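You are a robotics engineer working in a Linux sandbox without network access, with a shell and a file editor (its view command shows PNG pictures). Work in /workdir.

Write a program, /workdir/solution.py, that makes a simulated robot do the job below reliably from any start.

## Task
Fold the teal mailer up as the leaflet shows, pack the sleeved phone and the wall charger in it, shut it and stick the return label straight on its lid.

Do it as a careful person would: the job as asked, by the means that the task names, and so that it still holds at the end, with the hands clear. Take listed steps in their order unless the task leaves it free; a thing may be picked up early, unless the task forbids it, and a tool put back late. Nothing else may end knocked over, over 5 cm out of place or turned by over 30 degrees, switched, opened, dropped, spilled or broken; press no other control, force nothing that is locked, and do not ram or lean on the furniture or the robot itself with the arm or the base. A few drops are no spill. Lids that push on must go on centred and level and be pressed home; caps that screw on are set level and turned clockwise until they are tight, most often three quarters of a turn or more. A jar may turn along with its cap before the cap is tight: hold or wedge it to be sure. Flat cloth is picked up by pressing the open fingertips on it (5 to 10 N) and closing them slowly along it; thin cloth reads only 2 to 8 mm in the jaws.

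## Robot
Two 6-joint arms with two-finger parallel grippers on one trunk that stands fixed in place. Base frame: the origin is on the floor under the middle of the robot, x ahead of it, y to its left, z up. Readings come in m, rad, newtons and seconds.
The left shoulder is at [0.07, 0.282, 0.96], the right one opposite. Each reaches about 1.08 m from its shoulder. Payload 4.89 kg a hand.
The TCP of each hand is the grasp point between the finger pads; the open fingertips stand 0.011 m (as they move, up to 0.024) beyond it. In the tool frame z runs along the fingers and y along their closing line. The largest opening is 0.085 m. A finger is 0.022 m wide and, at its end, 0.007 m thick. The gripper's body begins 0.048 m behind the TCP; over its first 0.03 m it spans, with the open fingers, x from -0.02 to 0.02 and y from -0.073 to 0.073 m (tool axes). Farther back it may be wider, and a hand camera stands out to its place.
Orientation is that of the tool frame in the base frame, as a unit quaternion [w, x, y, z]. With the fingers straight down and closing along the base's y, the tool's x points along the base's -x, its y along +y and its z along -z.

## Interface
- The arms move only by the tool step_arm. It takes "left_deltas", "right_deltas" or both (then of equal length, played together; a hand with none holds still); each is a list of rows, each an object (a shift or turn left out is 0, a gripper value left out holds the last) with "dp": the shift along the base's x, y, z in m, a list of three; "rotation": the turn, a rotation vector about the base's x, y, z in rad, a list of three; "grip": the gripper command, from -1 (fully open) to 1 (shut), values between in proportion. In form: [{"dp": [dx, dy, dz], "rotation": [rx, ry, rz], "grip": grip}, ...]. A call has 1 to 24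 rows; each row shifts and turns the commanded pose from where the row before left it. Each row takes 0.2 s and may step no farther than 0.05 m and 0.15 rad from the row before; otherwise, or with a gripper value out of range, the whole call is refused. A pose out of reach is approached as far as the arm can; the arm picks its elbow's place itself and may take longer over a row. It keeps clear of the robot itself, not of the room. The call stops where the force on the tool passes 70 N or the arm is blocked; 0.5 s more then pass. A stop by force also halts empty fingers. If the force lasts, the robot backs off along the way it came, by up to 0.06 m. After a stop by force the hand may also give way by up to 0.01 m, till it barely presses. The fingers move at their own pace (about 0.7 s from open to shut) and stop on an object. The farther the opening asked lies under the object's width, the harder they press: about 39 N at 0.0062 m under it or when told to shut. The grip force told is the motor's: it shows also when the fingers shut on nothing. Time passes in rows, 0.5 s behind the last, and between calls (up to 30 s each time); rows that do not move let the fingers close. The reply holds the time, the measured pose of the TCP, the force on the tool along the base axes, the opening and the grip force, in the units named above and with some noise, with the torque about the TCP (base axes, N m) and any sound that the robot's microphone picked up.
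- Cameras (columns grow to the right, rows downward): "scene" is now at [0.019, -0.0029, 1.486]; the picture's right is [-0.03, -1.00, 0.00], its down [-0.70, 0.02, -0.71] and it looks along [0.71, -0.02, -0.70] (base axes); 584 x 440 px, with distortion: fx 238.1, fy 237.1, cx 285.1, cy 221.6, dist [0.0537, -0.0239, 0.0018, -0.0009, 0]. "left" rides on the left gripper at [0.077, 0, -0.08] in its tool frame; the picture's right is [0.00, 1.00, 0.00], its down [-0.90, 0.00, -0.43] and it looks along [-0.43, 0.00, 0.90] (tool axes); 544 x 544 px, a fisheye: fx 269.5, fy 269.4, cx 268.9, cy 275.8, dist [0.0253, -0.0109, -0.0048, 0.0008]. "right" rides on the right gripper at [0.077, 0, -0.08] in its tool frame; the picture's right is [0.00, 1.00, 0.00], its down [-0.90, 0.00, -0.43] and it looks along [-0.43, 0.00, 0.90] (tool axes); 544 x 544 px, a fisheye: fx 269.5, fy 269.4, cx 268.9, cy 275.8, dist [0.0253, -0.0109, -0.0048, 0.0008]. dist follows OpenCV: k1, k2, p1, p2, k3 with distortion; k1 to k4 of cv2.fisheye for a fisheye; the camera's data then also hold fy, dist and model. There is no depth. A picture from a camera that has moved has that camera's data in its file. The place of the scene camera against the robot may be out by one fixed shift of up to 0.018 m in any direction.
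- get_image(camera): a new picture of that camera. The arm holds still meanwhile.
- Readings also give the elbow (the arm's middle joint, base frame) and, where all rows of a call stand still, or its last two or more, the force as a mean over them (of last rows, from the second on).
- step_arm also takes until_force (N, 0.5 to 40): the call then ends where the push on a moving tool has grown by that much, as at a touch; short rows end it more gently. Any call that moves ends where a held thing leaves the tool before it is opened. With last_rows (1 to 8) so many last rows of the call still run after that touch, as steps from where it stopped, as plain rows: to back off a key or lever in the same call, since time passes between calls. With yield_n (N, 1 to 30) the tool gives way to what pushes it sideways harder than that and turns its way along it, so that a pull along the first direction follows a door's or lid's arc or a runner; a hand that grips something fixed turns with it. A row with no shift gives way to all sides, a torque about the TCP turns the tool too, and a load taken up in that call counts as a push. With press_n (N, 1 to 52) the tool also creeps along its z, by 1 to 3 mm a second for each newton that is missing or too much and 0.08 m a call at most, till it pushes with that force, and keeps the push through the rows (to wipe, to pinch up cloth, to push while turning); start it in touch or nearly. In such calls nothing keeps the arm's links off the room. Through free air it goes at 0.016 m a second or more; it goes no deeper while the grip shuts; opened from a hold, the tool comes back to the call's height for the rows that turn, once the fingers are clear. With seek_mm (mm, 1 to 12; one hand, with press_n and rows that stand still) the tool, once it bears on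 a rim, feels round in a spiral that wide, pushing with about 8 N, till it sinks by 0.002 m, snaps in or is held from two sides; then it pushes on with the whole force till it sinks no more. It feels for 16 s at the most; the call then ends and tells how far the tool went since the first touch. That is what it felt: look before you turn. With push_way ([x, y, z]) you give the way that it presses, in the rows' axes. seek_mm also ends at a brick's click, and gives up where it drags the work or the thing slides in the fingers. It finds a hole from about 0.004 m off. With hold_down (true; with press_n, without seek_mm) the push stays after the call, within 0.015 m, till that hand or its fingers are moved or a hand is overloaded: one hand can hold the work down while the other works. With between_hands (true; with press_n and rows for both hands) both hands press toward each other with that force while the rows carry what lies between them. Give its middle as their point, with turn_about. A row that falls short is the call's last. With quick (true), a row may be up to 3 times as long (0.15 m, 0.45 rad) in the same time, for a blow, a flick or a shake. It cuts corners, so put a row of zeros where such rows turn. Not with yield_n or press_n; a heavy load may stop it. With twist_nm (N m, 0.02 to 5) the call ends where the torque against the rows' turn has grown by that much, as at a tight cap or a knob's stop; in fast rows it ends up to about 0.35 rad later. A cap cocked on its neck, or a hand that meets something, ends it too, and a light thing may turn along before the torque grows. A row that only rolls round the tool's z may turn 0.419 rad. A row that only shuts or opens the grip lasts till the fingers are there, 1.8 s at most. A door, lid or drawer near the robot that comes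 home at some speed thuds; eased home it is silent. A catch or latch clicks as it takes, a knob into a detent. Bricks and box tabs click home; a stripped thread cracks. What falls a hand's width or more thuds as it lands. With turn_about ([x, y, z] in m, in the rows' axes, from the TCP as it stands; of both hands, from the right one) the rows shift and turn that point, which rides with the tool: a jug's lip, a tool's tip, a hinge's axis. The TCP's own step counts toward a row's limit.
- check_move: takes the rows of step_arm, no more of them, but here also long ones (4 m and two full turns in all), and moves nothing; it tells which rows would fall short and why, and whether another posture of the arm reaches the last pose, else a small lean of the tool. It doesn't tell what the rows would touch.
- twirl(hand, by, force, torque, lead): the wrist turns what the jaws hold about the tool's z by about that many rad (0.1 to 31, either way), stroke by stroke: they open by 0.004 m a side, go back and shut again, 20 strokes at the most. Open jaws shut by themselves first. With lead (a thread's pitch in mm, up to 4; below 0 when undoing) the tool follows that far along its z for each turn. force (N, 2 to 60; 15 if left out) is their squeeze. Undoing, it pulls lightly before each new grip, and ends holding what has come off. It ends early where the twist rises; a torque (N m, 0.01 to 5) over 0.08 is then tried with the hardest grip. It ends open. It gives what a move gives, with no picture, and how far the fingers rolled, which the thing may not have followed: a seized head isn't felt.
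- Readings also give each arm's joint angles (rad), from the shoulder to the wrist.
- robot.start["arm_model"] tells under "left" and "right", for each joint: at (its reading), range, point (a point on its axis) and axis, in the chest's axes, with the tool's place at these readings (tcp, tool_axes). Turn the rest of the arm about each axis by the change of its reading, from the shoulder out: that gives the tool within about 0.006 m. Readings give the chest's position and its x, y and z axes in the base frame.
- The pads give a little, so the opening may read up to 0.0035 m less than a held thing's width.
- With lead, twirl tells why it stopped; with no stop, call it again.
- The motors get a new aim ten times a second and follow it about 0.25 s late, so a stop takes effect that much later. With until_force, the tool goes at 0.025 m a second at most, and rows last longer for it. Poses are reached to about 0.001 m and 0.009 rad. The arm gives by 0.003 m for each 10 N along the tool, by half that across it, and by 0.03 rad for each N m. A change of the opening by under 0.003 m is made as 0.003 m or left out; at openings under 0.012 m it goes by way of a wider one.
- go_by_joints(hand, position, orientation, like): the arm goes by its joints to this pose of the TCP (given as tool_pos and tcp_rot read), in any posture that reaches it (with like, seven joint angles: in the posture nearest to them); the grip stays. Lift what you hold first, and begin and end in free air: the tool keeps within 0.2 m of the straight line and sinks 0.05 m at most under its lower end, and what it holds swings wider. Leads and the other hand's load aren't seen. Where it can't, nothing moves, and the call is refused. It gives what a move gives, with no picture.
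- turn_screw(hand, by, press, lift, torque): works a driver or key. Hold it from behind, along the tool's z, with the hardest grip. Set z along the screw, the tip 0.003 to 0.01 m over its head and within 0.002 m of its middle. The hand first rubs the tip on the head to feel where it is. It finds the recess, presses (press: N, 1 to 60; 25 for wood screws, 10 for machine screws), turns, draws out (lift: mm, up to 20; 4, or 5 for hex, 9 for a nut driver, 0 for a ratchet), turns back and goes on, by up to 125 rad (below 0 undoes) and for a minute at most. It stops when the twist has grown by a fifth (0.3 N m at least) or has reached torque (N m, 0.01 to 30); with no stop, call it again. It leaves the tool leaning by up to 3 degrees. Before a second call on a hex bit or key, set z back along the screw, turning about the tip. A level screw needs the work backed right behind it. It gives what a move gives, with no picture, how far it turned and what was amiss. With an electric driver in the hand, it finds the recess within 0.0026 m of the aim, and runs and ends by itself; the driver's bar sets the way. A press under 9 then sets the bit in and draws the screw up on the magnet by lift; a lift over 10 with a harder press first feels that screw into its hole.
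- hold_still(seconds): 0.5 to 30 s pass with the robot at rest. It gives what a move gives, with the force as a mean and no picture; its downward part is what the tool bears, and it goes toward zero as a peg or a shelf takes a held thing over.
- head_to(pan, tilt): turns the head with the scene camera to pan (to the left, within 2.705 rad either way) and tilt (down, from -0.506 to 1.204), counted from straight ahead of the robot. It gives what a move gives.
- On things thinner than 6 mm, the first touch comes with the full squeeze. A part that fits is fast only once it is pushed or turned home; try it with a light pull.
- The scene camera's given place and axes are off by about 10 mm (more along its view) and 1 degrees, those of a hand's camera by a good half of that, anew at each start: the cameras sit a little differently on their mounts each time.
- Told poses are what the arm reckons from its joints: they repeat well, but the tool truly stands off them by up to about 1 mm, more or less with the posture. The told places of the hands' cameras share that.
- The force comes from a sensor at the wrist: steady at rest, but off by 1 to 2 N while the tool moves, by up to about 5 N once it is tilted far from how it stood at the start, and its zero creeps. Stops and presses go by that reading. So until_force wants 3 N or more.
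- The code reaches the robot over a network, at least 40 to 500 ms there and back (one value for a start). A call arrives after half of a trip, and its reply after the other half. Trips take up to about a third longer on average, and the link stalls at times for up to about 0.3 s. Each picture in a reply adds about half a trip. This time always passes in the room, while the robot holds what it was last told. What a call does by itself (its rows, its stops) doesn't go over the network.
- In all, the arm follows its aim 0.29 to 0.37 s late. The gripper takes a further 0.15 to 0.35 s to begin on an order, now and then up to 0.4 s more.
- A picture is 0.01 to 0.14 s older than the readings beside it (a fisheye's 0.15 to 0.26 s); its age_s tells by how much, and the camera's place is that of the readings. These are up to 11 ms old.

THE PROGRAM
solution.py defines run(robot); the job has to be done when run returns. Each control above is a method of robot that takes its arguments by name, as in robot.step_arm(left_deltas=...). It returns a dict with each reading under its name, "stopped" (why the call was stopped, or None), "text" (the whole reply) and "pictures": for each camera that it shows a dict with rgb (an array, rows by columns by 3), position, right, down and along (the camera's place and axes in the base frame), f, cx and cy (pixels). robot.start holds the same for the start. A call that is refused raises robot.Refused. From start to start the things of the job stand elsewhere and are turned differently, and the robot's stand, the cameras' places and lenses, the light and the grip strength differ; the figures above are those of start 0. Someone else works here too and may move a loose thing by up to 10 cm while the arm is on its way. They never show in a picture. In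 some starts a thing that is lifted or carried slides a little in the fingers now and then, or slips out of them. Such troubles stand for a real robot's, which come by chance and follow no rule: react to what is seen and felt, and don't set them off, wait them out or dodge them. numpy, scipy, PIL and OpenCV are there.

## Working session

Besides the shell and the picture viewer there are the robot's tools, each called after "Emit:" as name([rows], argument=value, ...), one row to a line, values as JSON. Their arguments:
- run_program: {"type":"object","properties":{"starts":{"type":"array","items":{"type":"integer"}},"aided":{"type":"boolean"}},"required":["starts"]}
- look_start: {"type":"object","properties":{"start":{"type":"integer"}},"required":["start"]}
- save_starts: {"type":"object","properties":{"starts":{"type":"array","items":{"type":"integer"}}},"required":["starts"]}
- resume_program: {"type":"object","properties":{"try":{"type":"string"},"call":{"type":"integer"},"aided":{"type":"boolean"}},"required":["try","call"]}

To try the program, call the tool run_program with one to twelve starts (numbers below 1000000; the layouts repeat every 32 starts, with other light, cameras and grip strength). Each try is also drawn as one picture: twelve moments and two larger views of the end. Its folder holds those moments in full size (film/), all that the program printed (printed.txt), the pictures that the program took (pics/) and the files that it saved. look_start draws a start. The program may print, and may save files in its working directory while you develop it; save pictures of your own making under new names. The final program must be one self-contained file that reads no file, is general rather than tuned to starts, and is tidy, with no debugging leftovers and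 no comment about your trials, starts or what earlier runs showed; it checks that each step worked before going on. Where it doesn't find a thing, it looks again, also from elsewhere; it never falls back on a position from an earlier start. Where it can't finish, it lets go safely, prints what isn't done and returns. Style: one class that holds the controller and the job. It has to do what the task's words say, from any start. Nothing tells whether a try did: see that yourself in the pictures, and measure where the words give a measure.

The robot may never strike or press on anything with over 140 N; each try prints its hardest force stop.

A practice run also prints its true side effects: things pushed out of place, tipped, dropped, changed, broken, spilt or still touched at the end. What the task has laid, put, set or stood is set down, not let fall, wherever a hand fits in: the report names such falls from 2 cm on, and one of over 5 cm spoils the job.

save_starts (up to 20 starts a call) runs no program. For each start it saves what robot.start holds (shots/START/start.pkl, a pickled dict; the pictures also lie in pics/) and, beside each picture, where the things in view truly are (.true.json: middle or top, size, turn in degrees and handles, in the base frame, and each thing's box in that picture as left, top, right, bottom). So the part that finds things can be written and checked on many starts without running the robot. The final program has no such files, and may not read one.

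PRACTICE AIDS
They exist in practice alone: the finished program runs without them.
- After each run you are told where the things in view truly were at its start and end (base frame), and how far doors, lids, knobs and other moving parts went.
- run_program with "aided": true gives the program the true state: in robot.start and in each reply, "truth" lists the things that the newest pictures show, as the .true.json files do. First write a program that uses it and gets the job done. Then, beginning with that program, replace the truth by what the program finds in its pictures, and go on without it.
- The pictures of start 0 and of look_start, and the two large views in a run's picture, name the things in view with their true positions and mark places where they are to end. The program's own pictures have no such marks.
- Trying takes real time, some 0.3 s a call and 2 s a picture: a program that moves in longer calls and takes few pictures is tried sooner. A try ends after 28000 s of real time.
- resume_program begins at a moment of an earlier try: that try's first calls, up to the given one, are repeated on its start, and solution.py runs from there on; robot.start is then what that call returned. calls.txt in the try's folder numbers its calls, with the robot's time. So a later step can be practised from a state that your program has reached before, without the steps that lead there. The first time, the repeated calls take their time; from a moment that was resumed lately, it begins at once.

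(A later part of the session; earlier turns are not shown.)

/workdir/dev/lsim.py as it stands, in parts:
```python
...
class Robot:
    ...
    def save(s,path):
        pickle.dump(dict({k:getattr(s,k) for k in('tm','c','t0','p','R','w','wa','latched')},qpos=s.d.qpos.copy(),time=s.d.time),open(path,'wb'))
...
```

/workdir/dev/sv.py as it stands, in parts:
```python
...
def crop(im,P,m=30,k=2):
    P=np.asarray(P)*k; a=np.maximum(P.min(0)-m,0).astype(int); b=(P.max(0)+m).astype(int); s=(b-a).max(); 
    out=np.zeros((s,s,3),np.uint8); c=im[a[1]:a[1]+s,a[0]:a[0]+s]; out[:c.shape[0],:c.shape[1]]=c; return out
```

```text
truly, at the end (base frame, m): return label middle [0.65, -0.236, 0.799], turned -93.0 degrees; teal mailer right wall top middle [0.648, -0.301, 0.799], turned to 93.3 degrees (shut 90.0, open 0.0); teal mailer left wall top middle [0.654, -0.13, 0.8], turned to 90.0 degrees (shut 90.0, open 0.0); teal mailer right front ear middle [0.618, -0.299, 0.769], turned to 89.5 degrees (shut 90.0, open 0.0); teal mailer right lid wing middle [0.649, -0.291, 0.776], turned to 95.0 degrees (shut 90.0, open 0.0); teal mailer left lid wing middle [0.655, -0.142, 0.776], turned to 97.7 degrees (shut 90.0, open 0.0); teal mailer right outer wall middle [0.647, -0.304, 0.771], turned to 89.5 degrees (shut 90.0, open 0.0); teal mailer left outer wall middle [0.654, -0.127, 0.771], turned to 89.5 degrees (shut 90.0, open 0.0); teal mailer right inner wall middle [0.648, -0.297, 0.771], turned to 86.0 degrees (shut 90.0, open 0.0); teal mailer left inner wall middle [0.654, -0.134, 0.771], turned to 89.3 degrees (shut 90.0, open 0.0); teal mailer lid middle [0.651, -0.216, 0.797], turned to 91.5 degrees (shut 90.0, open 0.0); teal mailer front wall middle [0.598, -0.214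, 0.77], turned to 89.3 degrees (shut 90.0, open 0.0); teal mailer tuck flap middle [0.601, -0.214, 0.769], turned to 88.1 degrees (shut 90.0, open 0.0); teal mailer back wall middle [0.703, -0.218, 0.771], turned to 91.1 degrees (shut 90.0, open 0.0); steel label block middle [0.886, -0.05, 0.766], turned -62.0 degrees
truly, parts that move: teal mailer right front ear turns from 90 (shut) to 0 (open) degrees: -0 at the start, -73.5 to 156.9 on the way, 89.5 at the end; teal mailer right outer wall turns from 90 (shut) to 0 (open) degrees: -0 at the start, -0 to 92.5 on the way, 89.5 at the end; teal mailer right wall top turns from 90 (shut) to 0 (open) degrees: 0 at the start, 0 to 94.9 on the way, 93.3 at the end; teal mailer front wall turns from 90 (shut) to 0 (open) degrees: 0 at the start, -0.7 to 159.7 on the way, 89.3 at the end; teal mailer right inner wall turns from 90 (shut) to 0 (open) degrees: 0 at the start, 0 to 109.1 on the way, 86 at the end; teal mailer right back ear turns from 90 (shut) to 0 (open) degrees: 0 at the start, -44.8 to 157.8 on the way, 89.5 at the end; teal mailer back wall turns from 90 (shut) to 0 (open) degrees: -0 at the start, -0.4 to 155 on the way, 91.1 at the end; teal mailer left front ear turns from 90 (shut) to 0 (open) degrees: -0 at the start, -73.5 to 163.9 on the way, 89.5 at the end
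While trying to pack the charger: stopped in row 4 (left hand): the held thing left the tool; the commanded pose is now the measured one
The mailer is folded, packed, shut and labelled.

start 105: the program ran to its end; ended at 596 s after 283 calls; force stops 0; side effects: none; picture: runs/055_start105/film.png
truly, at the start (base frame, m): teal mailer middle [0.79, -0.284, 0.741], turned -69.0 degrees; sleeved phone middle [0.77, 0.152, 0.748], turned 166.0 degrees; teal mailer inside top [0.793, -0.282, 0.743], turned -69.0 degrees; wall charger middle [0.879, -0.048, 0.751], turned -63.0 degrees; return label middle [0.991, 0.126, 0.793], turned -72.0 degrees; teal mailer front wall middle [0.714, -0.313, 0.741], turned to 0.0 degrees (shut 90.0, open 0.0); teal mailer right front ear middle [0.755, -0.413, 0.741], turned to -0.0 degrees (shut 90.0, open 0.0); teal mailer left front ear middle [0.676, -0.213, 0.741], turned to -0.0 degrees (shut 90.0, open 0.0); teal mailer right outer wall middle [0.833, -0.393, 0.741], turned to -0.0 degrees (shut 90.0, open 0.0); teal mailer right wall top middle [0.845, -0.423, 0.741], turned to 0.0 degrees (shut 90.0, open 0.0); teal mailer right inner wall middle [0.856, -0.453, 0.741], turned to 0.0 degrees (shut 90.0, open 0.0); teal mailer left outer wall middle [0.747, -0.174, 0.741], turned to -0.0 degrees (shut 90.0, open 0.0); teal mailer left wall top middle [0.735, -0.144, 0.741], turned to 0.0 degrees (shut 90.0, open 0.0); teal mailer back wall middle [0.866, -0.254, 0.741], turned to -0.0 degrees (shut 90.0, open 0.0); teal mailer right back ear middle [0.904, -0.355, 0.741], turned to 0.0 degrees (shut 90.0, open 0.0); teal mailer left inner wall middle [0.723, -0.115, 0.741], turned to 0.0 degrees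 (shut 90.0, open 0.0)
truly, at the end (base frame, m): return label middle [0.749, -0.243, 0.799], turned -93.0 degrees; teal mailer right wall top middle [0.747, -0.309, 0.799], turned to 93.5 degrees (shut 90.0, open 0.0); teal mailer left wall top middle [0.756, -0.139, 0.799], turned to 91.0 degrees (shut 90.0, open 0.0); teal mailer right lid wing middle [0.749, -0.299, 0.776], turned to 95.5 degrees (shut 90.0, open 0.0); teal mailer left lid wing middle [0.756, -0.15, 0.776], turned to 98.5 degrees (shut 90.0, open 0.0); teal mailer right outer wall middle [0.747, -0.312, 0.771], turned to 89.5 degrees (shut 90.0, open 0.0); teal mailer left outer wall middle [0.756, -0.135, 0.771], turned to 89.5 degrees (shut 90.0, open 0.0); teal mailer right inner wall middle [0.747, -0.305, 0.771], turned to 85.8 degrees (shut 90.0, open 0.0); teal mailer left inner wall middle [0.756, -0.142, 0.771], turned to 88.3 degrees (shut 90.0, open 0.0); teal mailer lid middle [0.752, -0.224, 0.797], turned to 91.5 degrees (shut 90.0, open 0.0); teal mailer front wall middle [0.699, -0.221, 0.77], turned to 89.3 degrees (shut 90.0, open 0.0); teal mailer tuck flap middle [0.702, -0.221, 0.769], turned to 88.0 degrees (shut 90.0, open 0.0); teal mailer back wall middle [0.803, -0.226, 0.771], turned to 91.1 degrees (shut 90.0, open 0.0)
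truly, parts that move: teal mailer front wall turns from 90 (shut) to 0 (open) degrees: 0 at the start, -0.5 to 159.8 on the way, 89.3 at the end; teal mailer right front ear turns from 90 (shut) to 0 (open) degrees: -0 at the start, -73.8 to 163.3 on the way, 89.5 at the end; teal mailer left front ear turns from 90 (shut) to 0 (open) degrees: -0 at the start, -73.8 to 161.6 on the way, 89.5 at the end; teal mailer right outer wall turns from 90 (shut) to 0 (open) degrees: -0 at the start, -0 to 93.2 on the way, 89.5 at the end; teal mailer right wall top turns from 90 (shut) to 0 (open) degrees: 0 at the start, 0 to 95.7 on the way, 93.5 at the end; teal mailer right inner wall turns from 90 (shut) to 0 (open) degrees: 0 at the start, 0 to 109.3 on the way, 85.8 at the end; teal mailer left outer wall turns from 90 (shut) to 0 (open) degrees: -0 at the start, -0 to 90.4 on the way, 89.5 at the end; teal mailer left wall top turns from 90 (shut) to 0 (open) degrees: 0 at the start, -0.2 to 99.3 on the way, 91 at the end
The mailer is folded, packed, shut and labelled.

start 106: the program ran to its end; ended at 648 s after 299 calls; force stops 0; side effects: none; picture: runs/055_start106/film.png
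truly, at the start (base frame, m): teal mailer middle [0.695, -0.137, 0.741], turned -115.0 degrees; sleeved phone middle [0.674, 0.112, 0.748], turned 3.0 degrees; teal mailer inside top [0.698, -0.138, 0.743], turned -115.0 degrees; wall charger middle [0.89, 0.201, 0.751], turned -31.0 degrees; return label middle [0.777, 0.154, 0.793], turned -77.0 degrees; orange silicone pad middle [0.657, 0.373, 0.753], turned -90.0 degrees; teal mailer right outer wall middle [0.644, -0.243, 0.741], turned to -0.0 degrees (shut 90.0, open 0.0); teal mailer right wall top middle [0.63, -0.272, 0.741], turned to 0.0 degrees (shut 90.0, open 0.0); teal mailer right back ear middle [0.721, -0.268, 0.741], turned to 0.0 degrees (shut 90.0, open 0.0); teal mailer right inner wall middle [0.617, -0.301, 0.741], turned to 0.0 degrees (shut 90.0, open 0.0); teal mailer right front ear middle [0.576, -0.2, 0.741], turned to -0.0 degrees (shut 90.0, open 0.0); pressure plate middle [0.745, 0.373, 0.755], turned -90.0 degrees; teal mailer back wall middle [0.768, -0.172, 0.741], turned to -0.0 degrees (shut 90.0, open 0.0); grey press parts mat middle [0.761, 0.373, 0.745], turned -90.0 degrees; teal mailer right lid wing middle [0.799, -0.295, 0.741], turned to 0.0 degrees (shut 90.0, open 0.0); teal mailer front wall middle [0.621, -0.102, 0.741], turned to 0.0 degrees (shut 90.0, open 0.0)
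truly, at the end (base frame, m): return label middle [0.651, -0.183, 0.799], turned -92.0 degrees; teal mailer right wall top middle [0.649, -0.25, 0.799], turned to 93.4 degrees (shut 90.0, open 0.0); teal mailer left wall top middle [0.656, -0.08, 0.799], turned to 93.0 degrees (shut 90.0, open 0.0); teal mailer right lid wing middle [0.65, -0.239, 0.776], turned to 96.6 degrees (shut 90.0, open 0.0); teal mailer left front ear middle [0.626, -0.079, 0.769], turned to 89.5 degrees (shut 90.0, open 0.0); teal mailer left lid wing middle [0.656, -0.091, 0.776], turned to 98.6 degrees (shut 90.0, open 0.0); teal mailer right outer wall middle [0.648, -0.253, 0.771], turned to 89.5 degrees (shut 90.0, open 0.0); teal mailer left outer wall middle [0.656, -0.076, 0.771], turned to 89.5 degrees (shut 90.0, open 0.0); teal mailer right inner wall middle [0.649, -0.246, 0.771], turned to 85.9 degrees (shut 90.0, open 0.0); teal mailer left inner wall middle [0.656, -0.084, 0.771], turned to 86.3 degrees (shut 90.0, open 0.0); teal mailer lid middle [0.653, -0.165, 0.797], turned to 91.5 degrees (shut 90.0, open 0.0); teal mailer front wall middle [0.599, -0.163, 0.77], turned to 89.3 degrees (shut 90.0, open 0.0); teal mailer tuck flap middle [0.602, -0.163, 0.769], turned to 88.0 degrees (shut 90.0, open 0.0); teal mailer back wall middle [0.704, -0.167, 0.771], turned to 91.1 degrees (shut 90.0, open 0.0); steel label block middle [0.793, 0.158, 0.766], turned -77.0 degrees
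truly, parts that move: teal mailer right outer wall turns from 90 (shut) to 0 (open) degrees: -0 at the start, -0 to 91.9 on the way, 89.5 at the end; teal mailer right wall top turns from 90 (shut) to 0 (open) degrees: 0 at the start, 0 to 95.7 on the way, 93.4 at the end; teal mailer right back ear turns from 90 (shut) to 0 (open) degrees: 0 at the start, -42.4 to 156.9 on the way, 89.5 at the end; teal mailer right inner wall turns from 90 (shut) to 0 (open) degrees: 0 at the start, 0 to 109.4 on the way, 85.9 at the end; teal mailer right front ear turns from 90 (shut) to 0 (open) degrees: -0 at the start, -75.6 to 161.3 on the way, 89.5 at the end; teal mailer back wall turns from 90 (shut) to 0 (open) degrees: -0 at the start, -0.4 to 154.2 on the way, 91.1 at the end; teal mailer right lid wing turns from 90 (shut) to 0 (open) degrees: 0 at the start, 0 to 172 on the way, 96.6 at the end; teal mailer front wall turns from 90 (shut) to 0 (open) degrees: 0 at the start, -0.7 to 160.3 on the way, 89.3 at the end
The mailer is folded, packed, shut and labelled.

start 107: the program ran to its end; ended at 642 s after 306 calls; force stops 0; side effects: none; picture: runs/055_start107/film.png
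truly, at the start (base frame, m): teal mailer middle [0.8, -0.21, 0.741], turned 43.0 degrees; sleeved phone middle [0.742, 0.06, 0.748], turned -107.0 degrees; teal mailer inside top [0.798, -0.207, 0.743], turned 43.0 degrees; wall charger middle [1.011, 0.003, 0.751], turned -74.0 degrees; return label middle [0.865, 0.062, 0.793], turned -61.0 degrees; teal mailer left inner wall middle [0.668, -0.334, 0.741], turned to 0.0 degrees (shut 90.0, open 0.0); teal mailer left wall top middle [0.691, -0.312, 0.741], turned to 0.0 degrees (shut 90.0, open 0.0); teal mailer left outer wall middle [0.715, -0.29, 0.741], turned to -0.0 degrees (shut 90.0, open 0.0); teal mailer left back ear middle [0.667, -0.225, 0.741], turned to 0.0 degrees (shut 90.0, open 0.0); teal mailer left lid wing middle [0.618, -0.159, 0.741], turned to 0.0 degrees (shut 90.0, open 0.0); teal mailer left front ear middle [0.777, -0.342, 0.741], turned to -0.0 degrees (shut 90.0, open 0.0); orange silicone pad middle [0.707, 0.273, 0.753], turned -90.0 degrees; teal mailer back wall middle [0.745, -0.15, 0.741], turned to -0.0 degrees (shut 90.0, open 0.0); teal mailer lid middle [0.69, -0.092, 0.741], turned to -0.0 degrees (shut 90.0, open 0.0); teal mailer front wall middle [0.856, -0.269, 0.741], turned to 0.0 degrees (shut 90.0, open 0.0); brass thumb nut middle [0.717, 0.374, 0.748], turned -90.0 degrees
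truly, at the end (base frame, m): return label middle [0.702, -0.209, 0.799], turned -94.0 degrees; teal mailer left wall top middle [0.71, -0.105, 0.8], turned to 89.4 degrees (shut 90.0, open 0.0); teal mailer right wall top middle [0.697, -0.275, 0.799], turned to 93.4 degrees (shut 90.0, open 0.0); teal mailer left lid wing middle [0.71, -0.117, 0.776], turned to 98.3 degrees (shut 90.0, open 0.0); teal mailer right front ear middle [0.668, -0.273, 0.769], turned to 89.5 degrees (shut 90.0, open 0.0); teal mailer right lid wing middle [0.699, -0.265, 0.776], turned to 96.0 degrees (shut 90.0, open 0.0); teal mailer left outer wall middle [0.71, -0.102, 0.771], turned to 89.5 degrees (shut 90.0, open 0.0); teal mailer left inner wall middle [0.71, -0.109, 0.771], turned to 89.9 degrees (shut 90.0, open 0.0); teal mailer right outer wall middle [0.697, -0.279, 0.771], turned to 89.5 degrees (shut 90.0, open 0.0); teal mailer right inner wall middle [0.698, -0.272, 0.771], turned to 85.9 degrees (shut 90.0, open 0.0); teal mailer lid middle [0.704, -0.19, 0.797], turned to 91.5 degrees (shut 90.0, open 0.0); teal mailer front wall middle [0.651, -0.187, 0.77], turned to 89.3 degrees (shut 90.0, open 0.0); teal mailer tuck flap middle [0.654, -0.187, 0.769], turned to 88.0 degrees (shut 90.0, open 0.0); teal mailer back wall middle [0.755, -0.194, 0.771], turned to 91.1 degrees (shut 90.0, open 0.0); steel label block middle [0.88, 0.07, 0.766], turned -61.0 degrees; orange silicone pad middle [0.707, 0.273, 0.753], turned -90.0 degrees
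truly, parts that move: teal mailer left inner wall turns from 90 (shut) to 0 (open) degrees: 0 at the start, 0 to 109.3 on the way, 89.9 at the end; teal mailer left wall top turns from 90 (shut) to 0 (open) degrees: 0 at the start, -0.3 to 99.2 on the way, 89.4 at the end; teal mailer left outer wall turns from 90 (shut) to 0 (open) degrees: -0 at the start, -0 to 90.4 on the way, 89.5 at the end; teal mailer left back ear turns from 90 (shut) to 0 (open) degrees: 0 at the start, -37.5 to 153.9 on the way, 89.5 at the end; teal mailer left lid wing turns from 90 (shut) to 0 (open) degrees: 0 at the start, 0 to 172 on the way, 98.3 at the end; teal mailer left front ear turns from 90 (shut) to 0 (open) degrees: -0 at the start, -74.6 to 162.3 on the way, 89.4 at the end; teal mailer back wall turns from 90 (shut) to 0 (open) degrees: -0 at the start, -0.4 to 152.5 on the way, 91.1 at the end; teal mailer lid turns from 90 (shut) to 0 (open) degrees: -0 at the start, -52.3 to 91.5 on the way, 91.5 at the end
The mailer is folded, packed, shut and labelled.
```

```bash
cd /workdir; cat dev/ends.py; ls runs/055_start102 runs/055_start102/film; ls runs/055_start102/pics | wc -l; ls runs/055_start102/pics | tail -50 | grep png | tr '\n' ' '; python3 dev/ends.py 055
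```

```text
"""ends.py RUN: the last two moments of each try of a run -> v/a.png"""
import sys,glob
from PIL import Image,ImageDraw
F=sorted(glob.glob('/workdir/runs/%s_*/film.png'%sys.argv[1]),key=lambda f:int(f.split('start')[1].split('/')[0]))
W,H=250,190
S=Image.new('RGB',(W*6,H*((len(F)+2)//3)))
for k,f in enumerate(F):
    im=Image.open(f).convert('RGB')
    for j,x in enumerate((640,960)):
        S.paste(im.crop((x+110,450,x+260,564)).resize((W,H),Image.LANCZOS),((k%3*2+j)*W,k//3*H))
    ImageDraw.Draw(S).text((k%3*2*W+3,k//3*H+3),f.split('/')[-2],fill=(255,0,0))
S.save('/workdir/v/a.png')
runs/055_start102:
calls.txt
film
film.png
pics
printed.txt
solution.py

runs/055_start102/film:
00_0s.png
01_20s.png
02_47s.png
03_87s.png
04_112s.png
05_144s.png
06_181s.png
07_231s.png
08_293s.png
09_406s.png
10_503s.png
11_609s.png
156
244_left.png 252_right.png 259_left.png 260_right.png 264_left.png 265_right.png 276_left.png 277_right.png 281_left.png 284_left.png 287_left.png 294_right.png 302_left.png 303_right.png 306_left.png 307_right.png 315_right.png 322_left.png 323_right.png 326_left.png 329_left.png 333_left.png 340_right.png 358_left.png 359_right.png 
```

View /workdir/v/a.png

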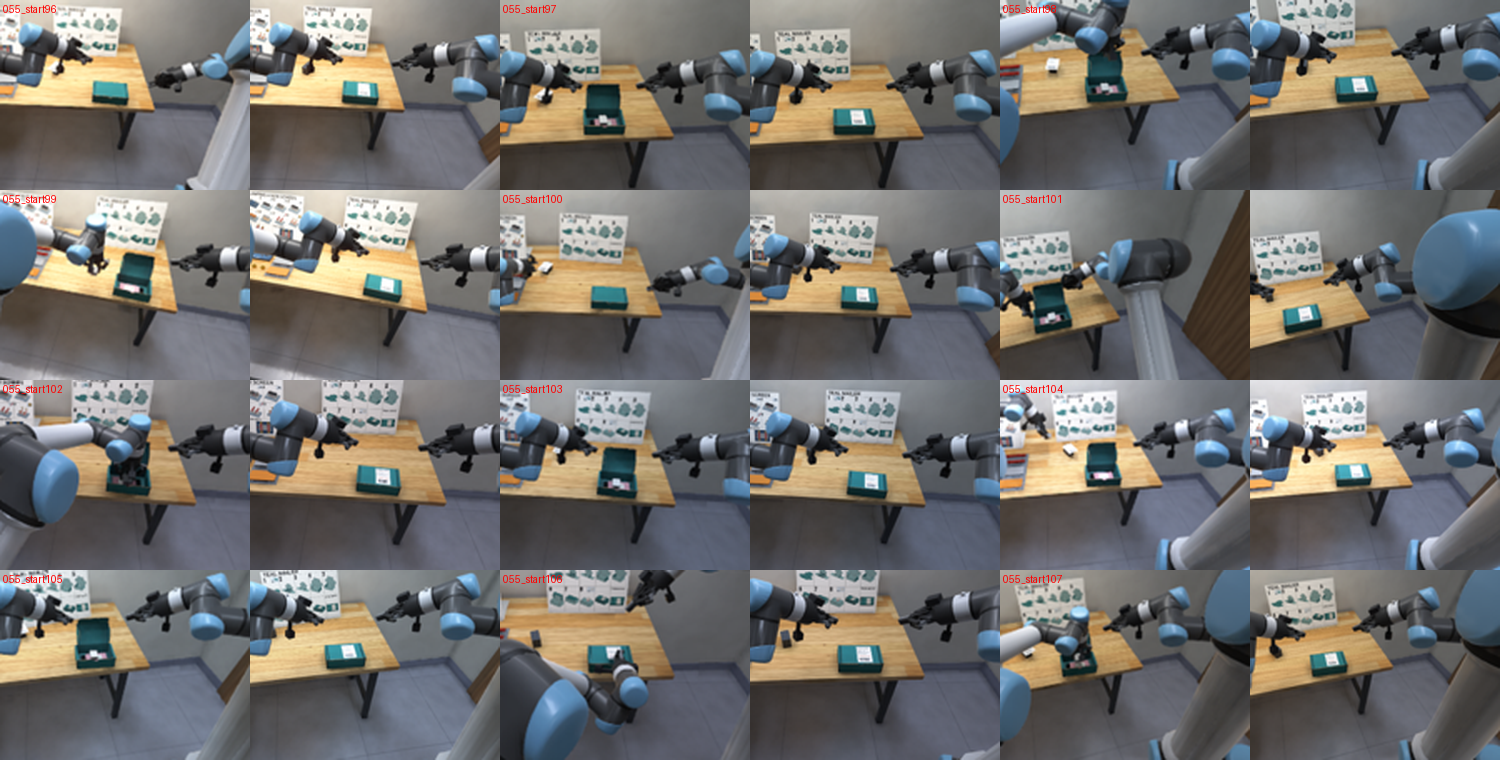

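```bash
cd /workdir; cat > dev/ins.py <<'E'
import sys,glob,os
from PIL import Image,ImageDraw
R=sorted(glob.glob('/workdir/runs/%s_*'%sys.argv[1]),key=lambda f:int(f.split('start')[1]))
W=260; S=Image.new('RGB',(W*6,W*((len(R)+2)//3)))
for k,r in enumerate(R):
    N={os.path.basename(f)[:-4] for f in glob.glob(r+'/pics/*.png')}
    pairs=sorted(int(n[:3]) for n in N if n.endswith('left') and '%03d_right'%(int(n[:3])+1) in N)
    for j,(n,box) in enumerate(((pairs[-4],(152,30,392,270)),(pairs[-1],(172,30,392,250)))):
        S.paste(Image.open(r+'/pics/%03d_left.png'%n).crop(box).resize((W,W),Image.LANCZOS),((k%3*2+j)*W,k//3*W))
    ImageDraw.Draw(S).text((k%3*2*W+3,k//3*W+3),r.split('/')[-1],fill=(255,0,0))
S.save('/workdir/v/a.png')
E
python3 dev/ins.py 055
```

```text
(no output)
```

View /workdir/v/a.png

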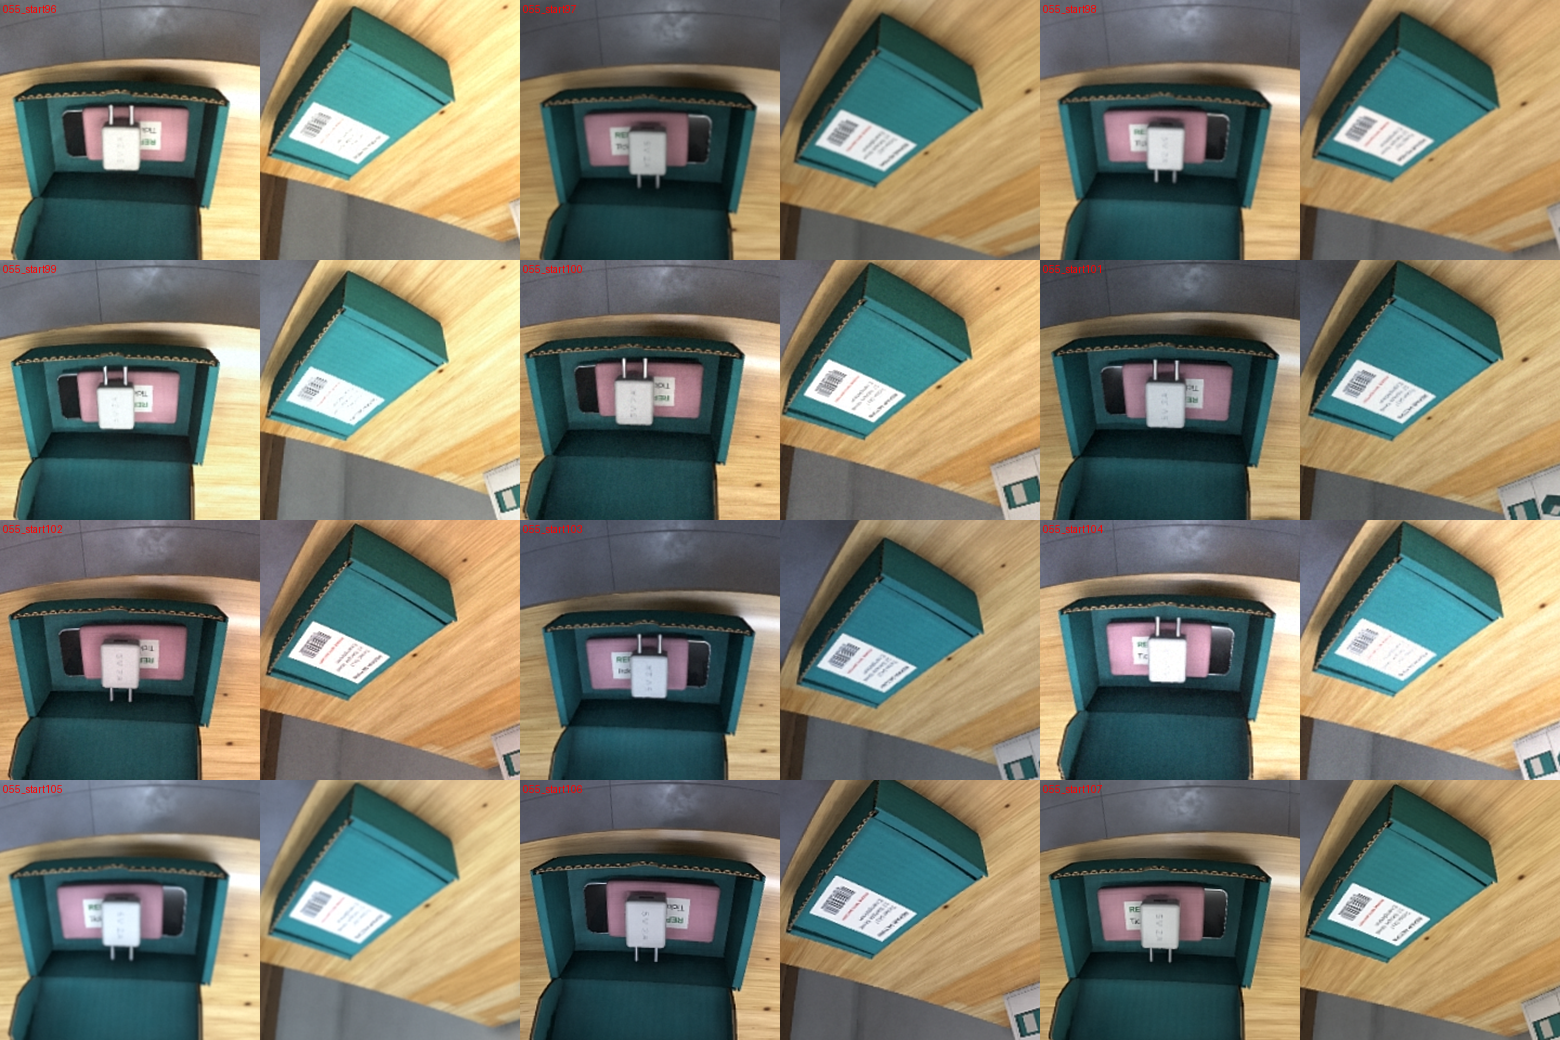

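```bash
cd /workdir; cmp solution.py runs/055_start96/solution.py && echo same; grep -nE "open\(|pickle|truth|self\.say|self\.saw|start ?[0-9]+" solution.py; grep -c "^class " solution.py; python3 - <<'E'
import glob,os
from PIL import Image,ImageDraw
S=Image.new('RGB',(220*8,220*4))
for k,(r,lo) in enumerate((('055_start102',200),('055_start104',240))):
    F=[f for f in sorted(glob.glob(f'runs/{r}/pics/*_left.png')) if int(os.path.basename(f)[:3])>lo][:16]
    for j,f in enumerate(F):
        p=(j%8*220,(2*k+j//8)*220); S.paste(Image.open(f).crop((92,0,452,360)).resize((220,220)),p); ImageDraw.Draw(S).text((p[0]+3,p[1]+3),r[-3:]+' '+os.path.basename(f),fill=(255,0,0))
S.save('v/a.png')
E
```

```text
same
1
```

View /workdir/v/a.png

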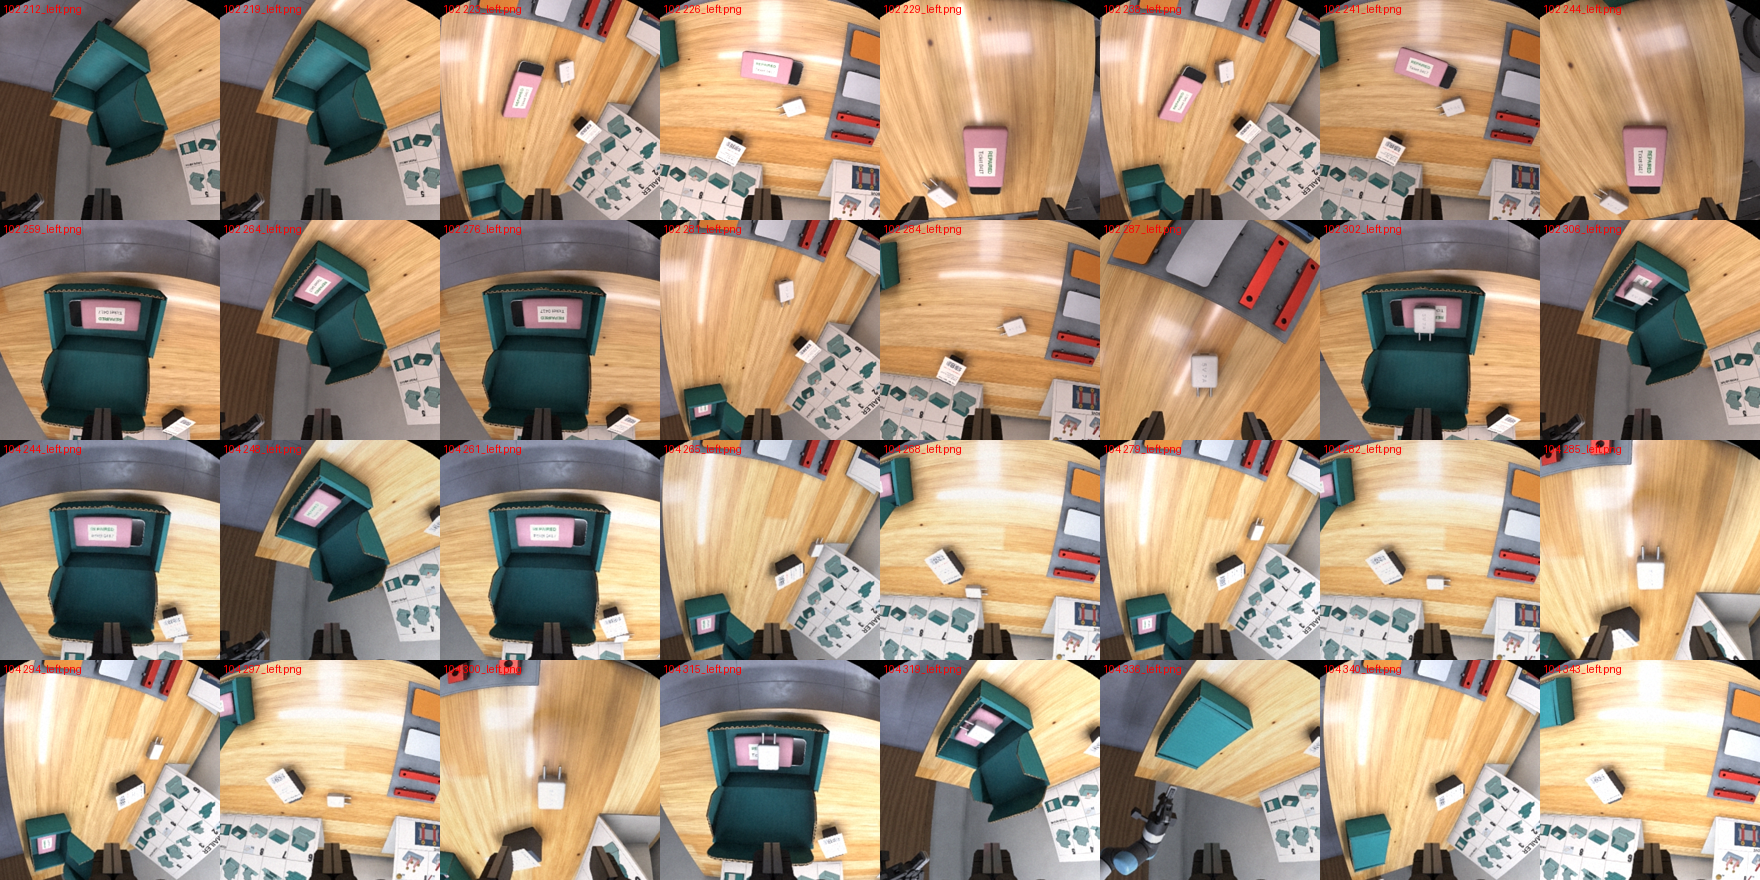

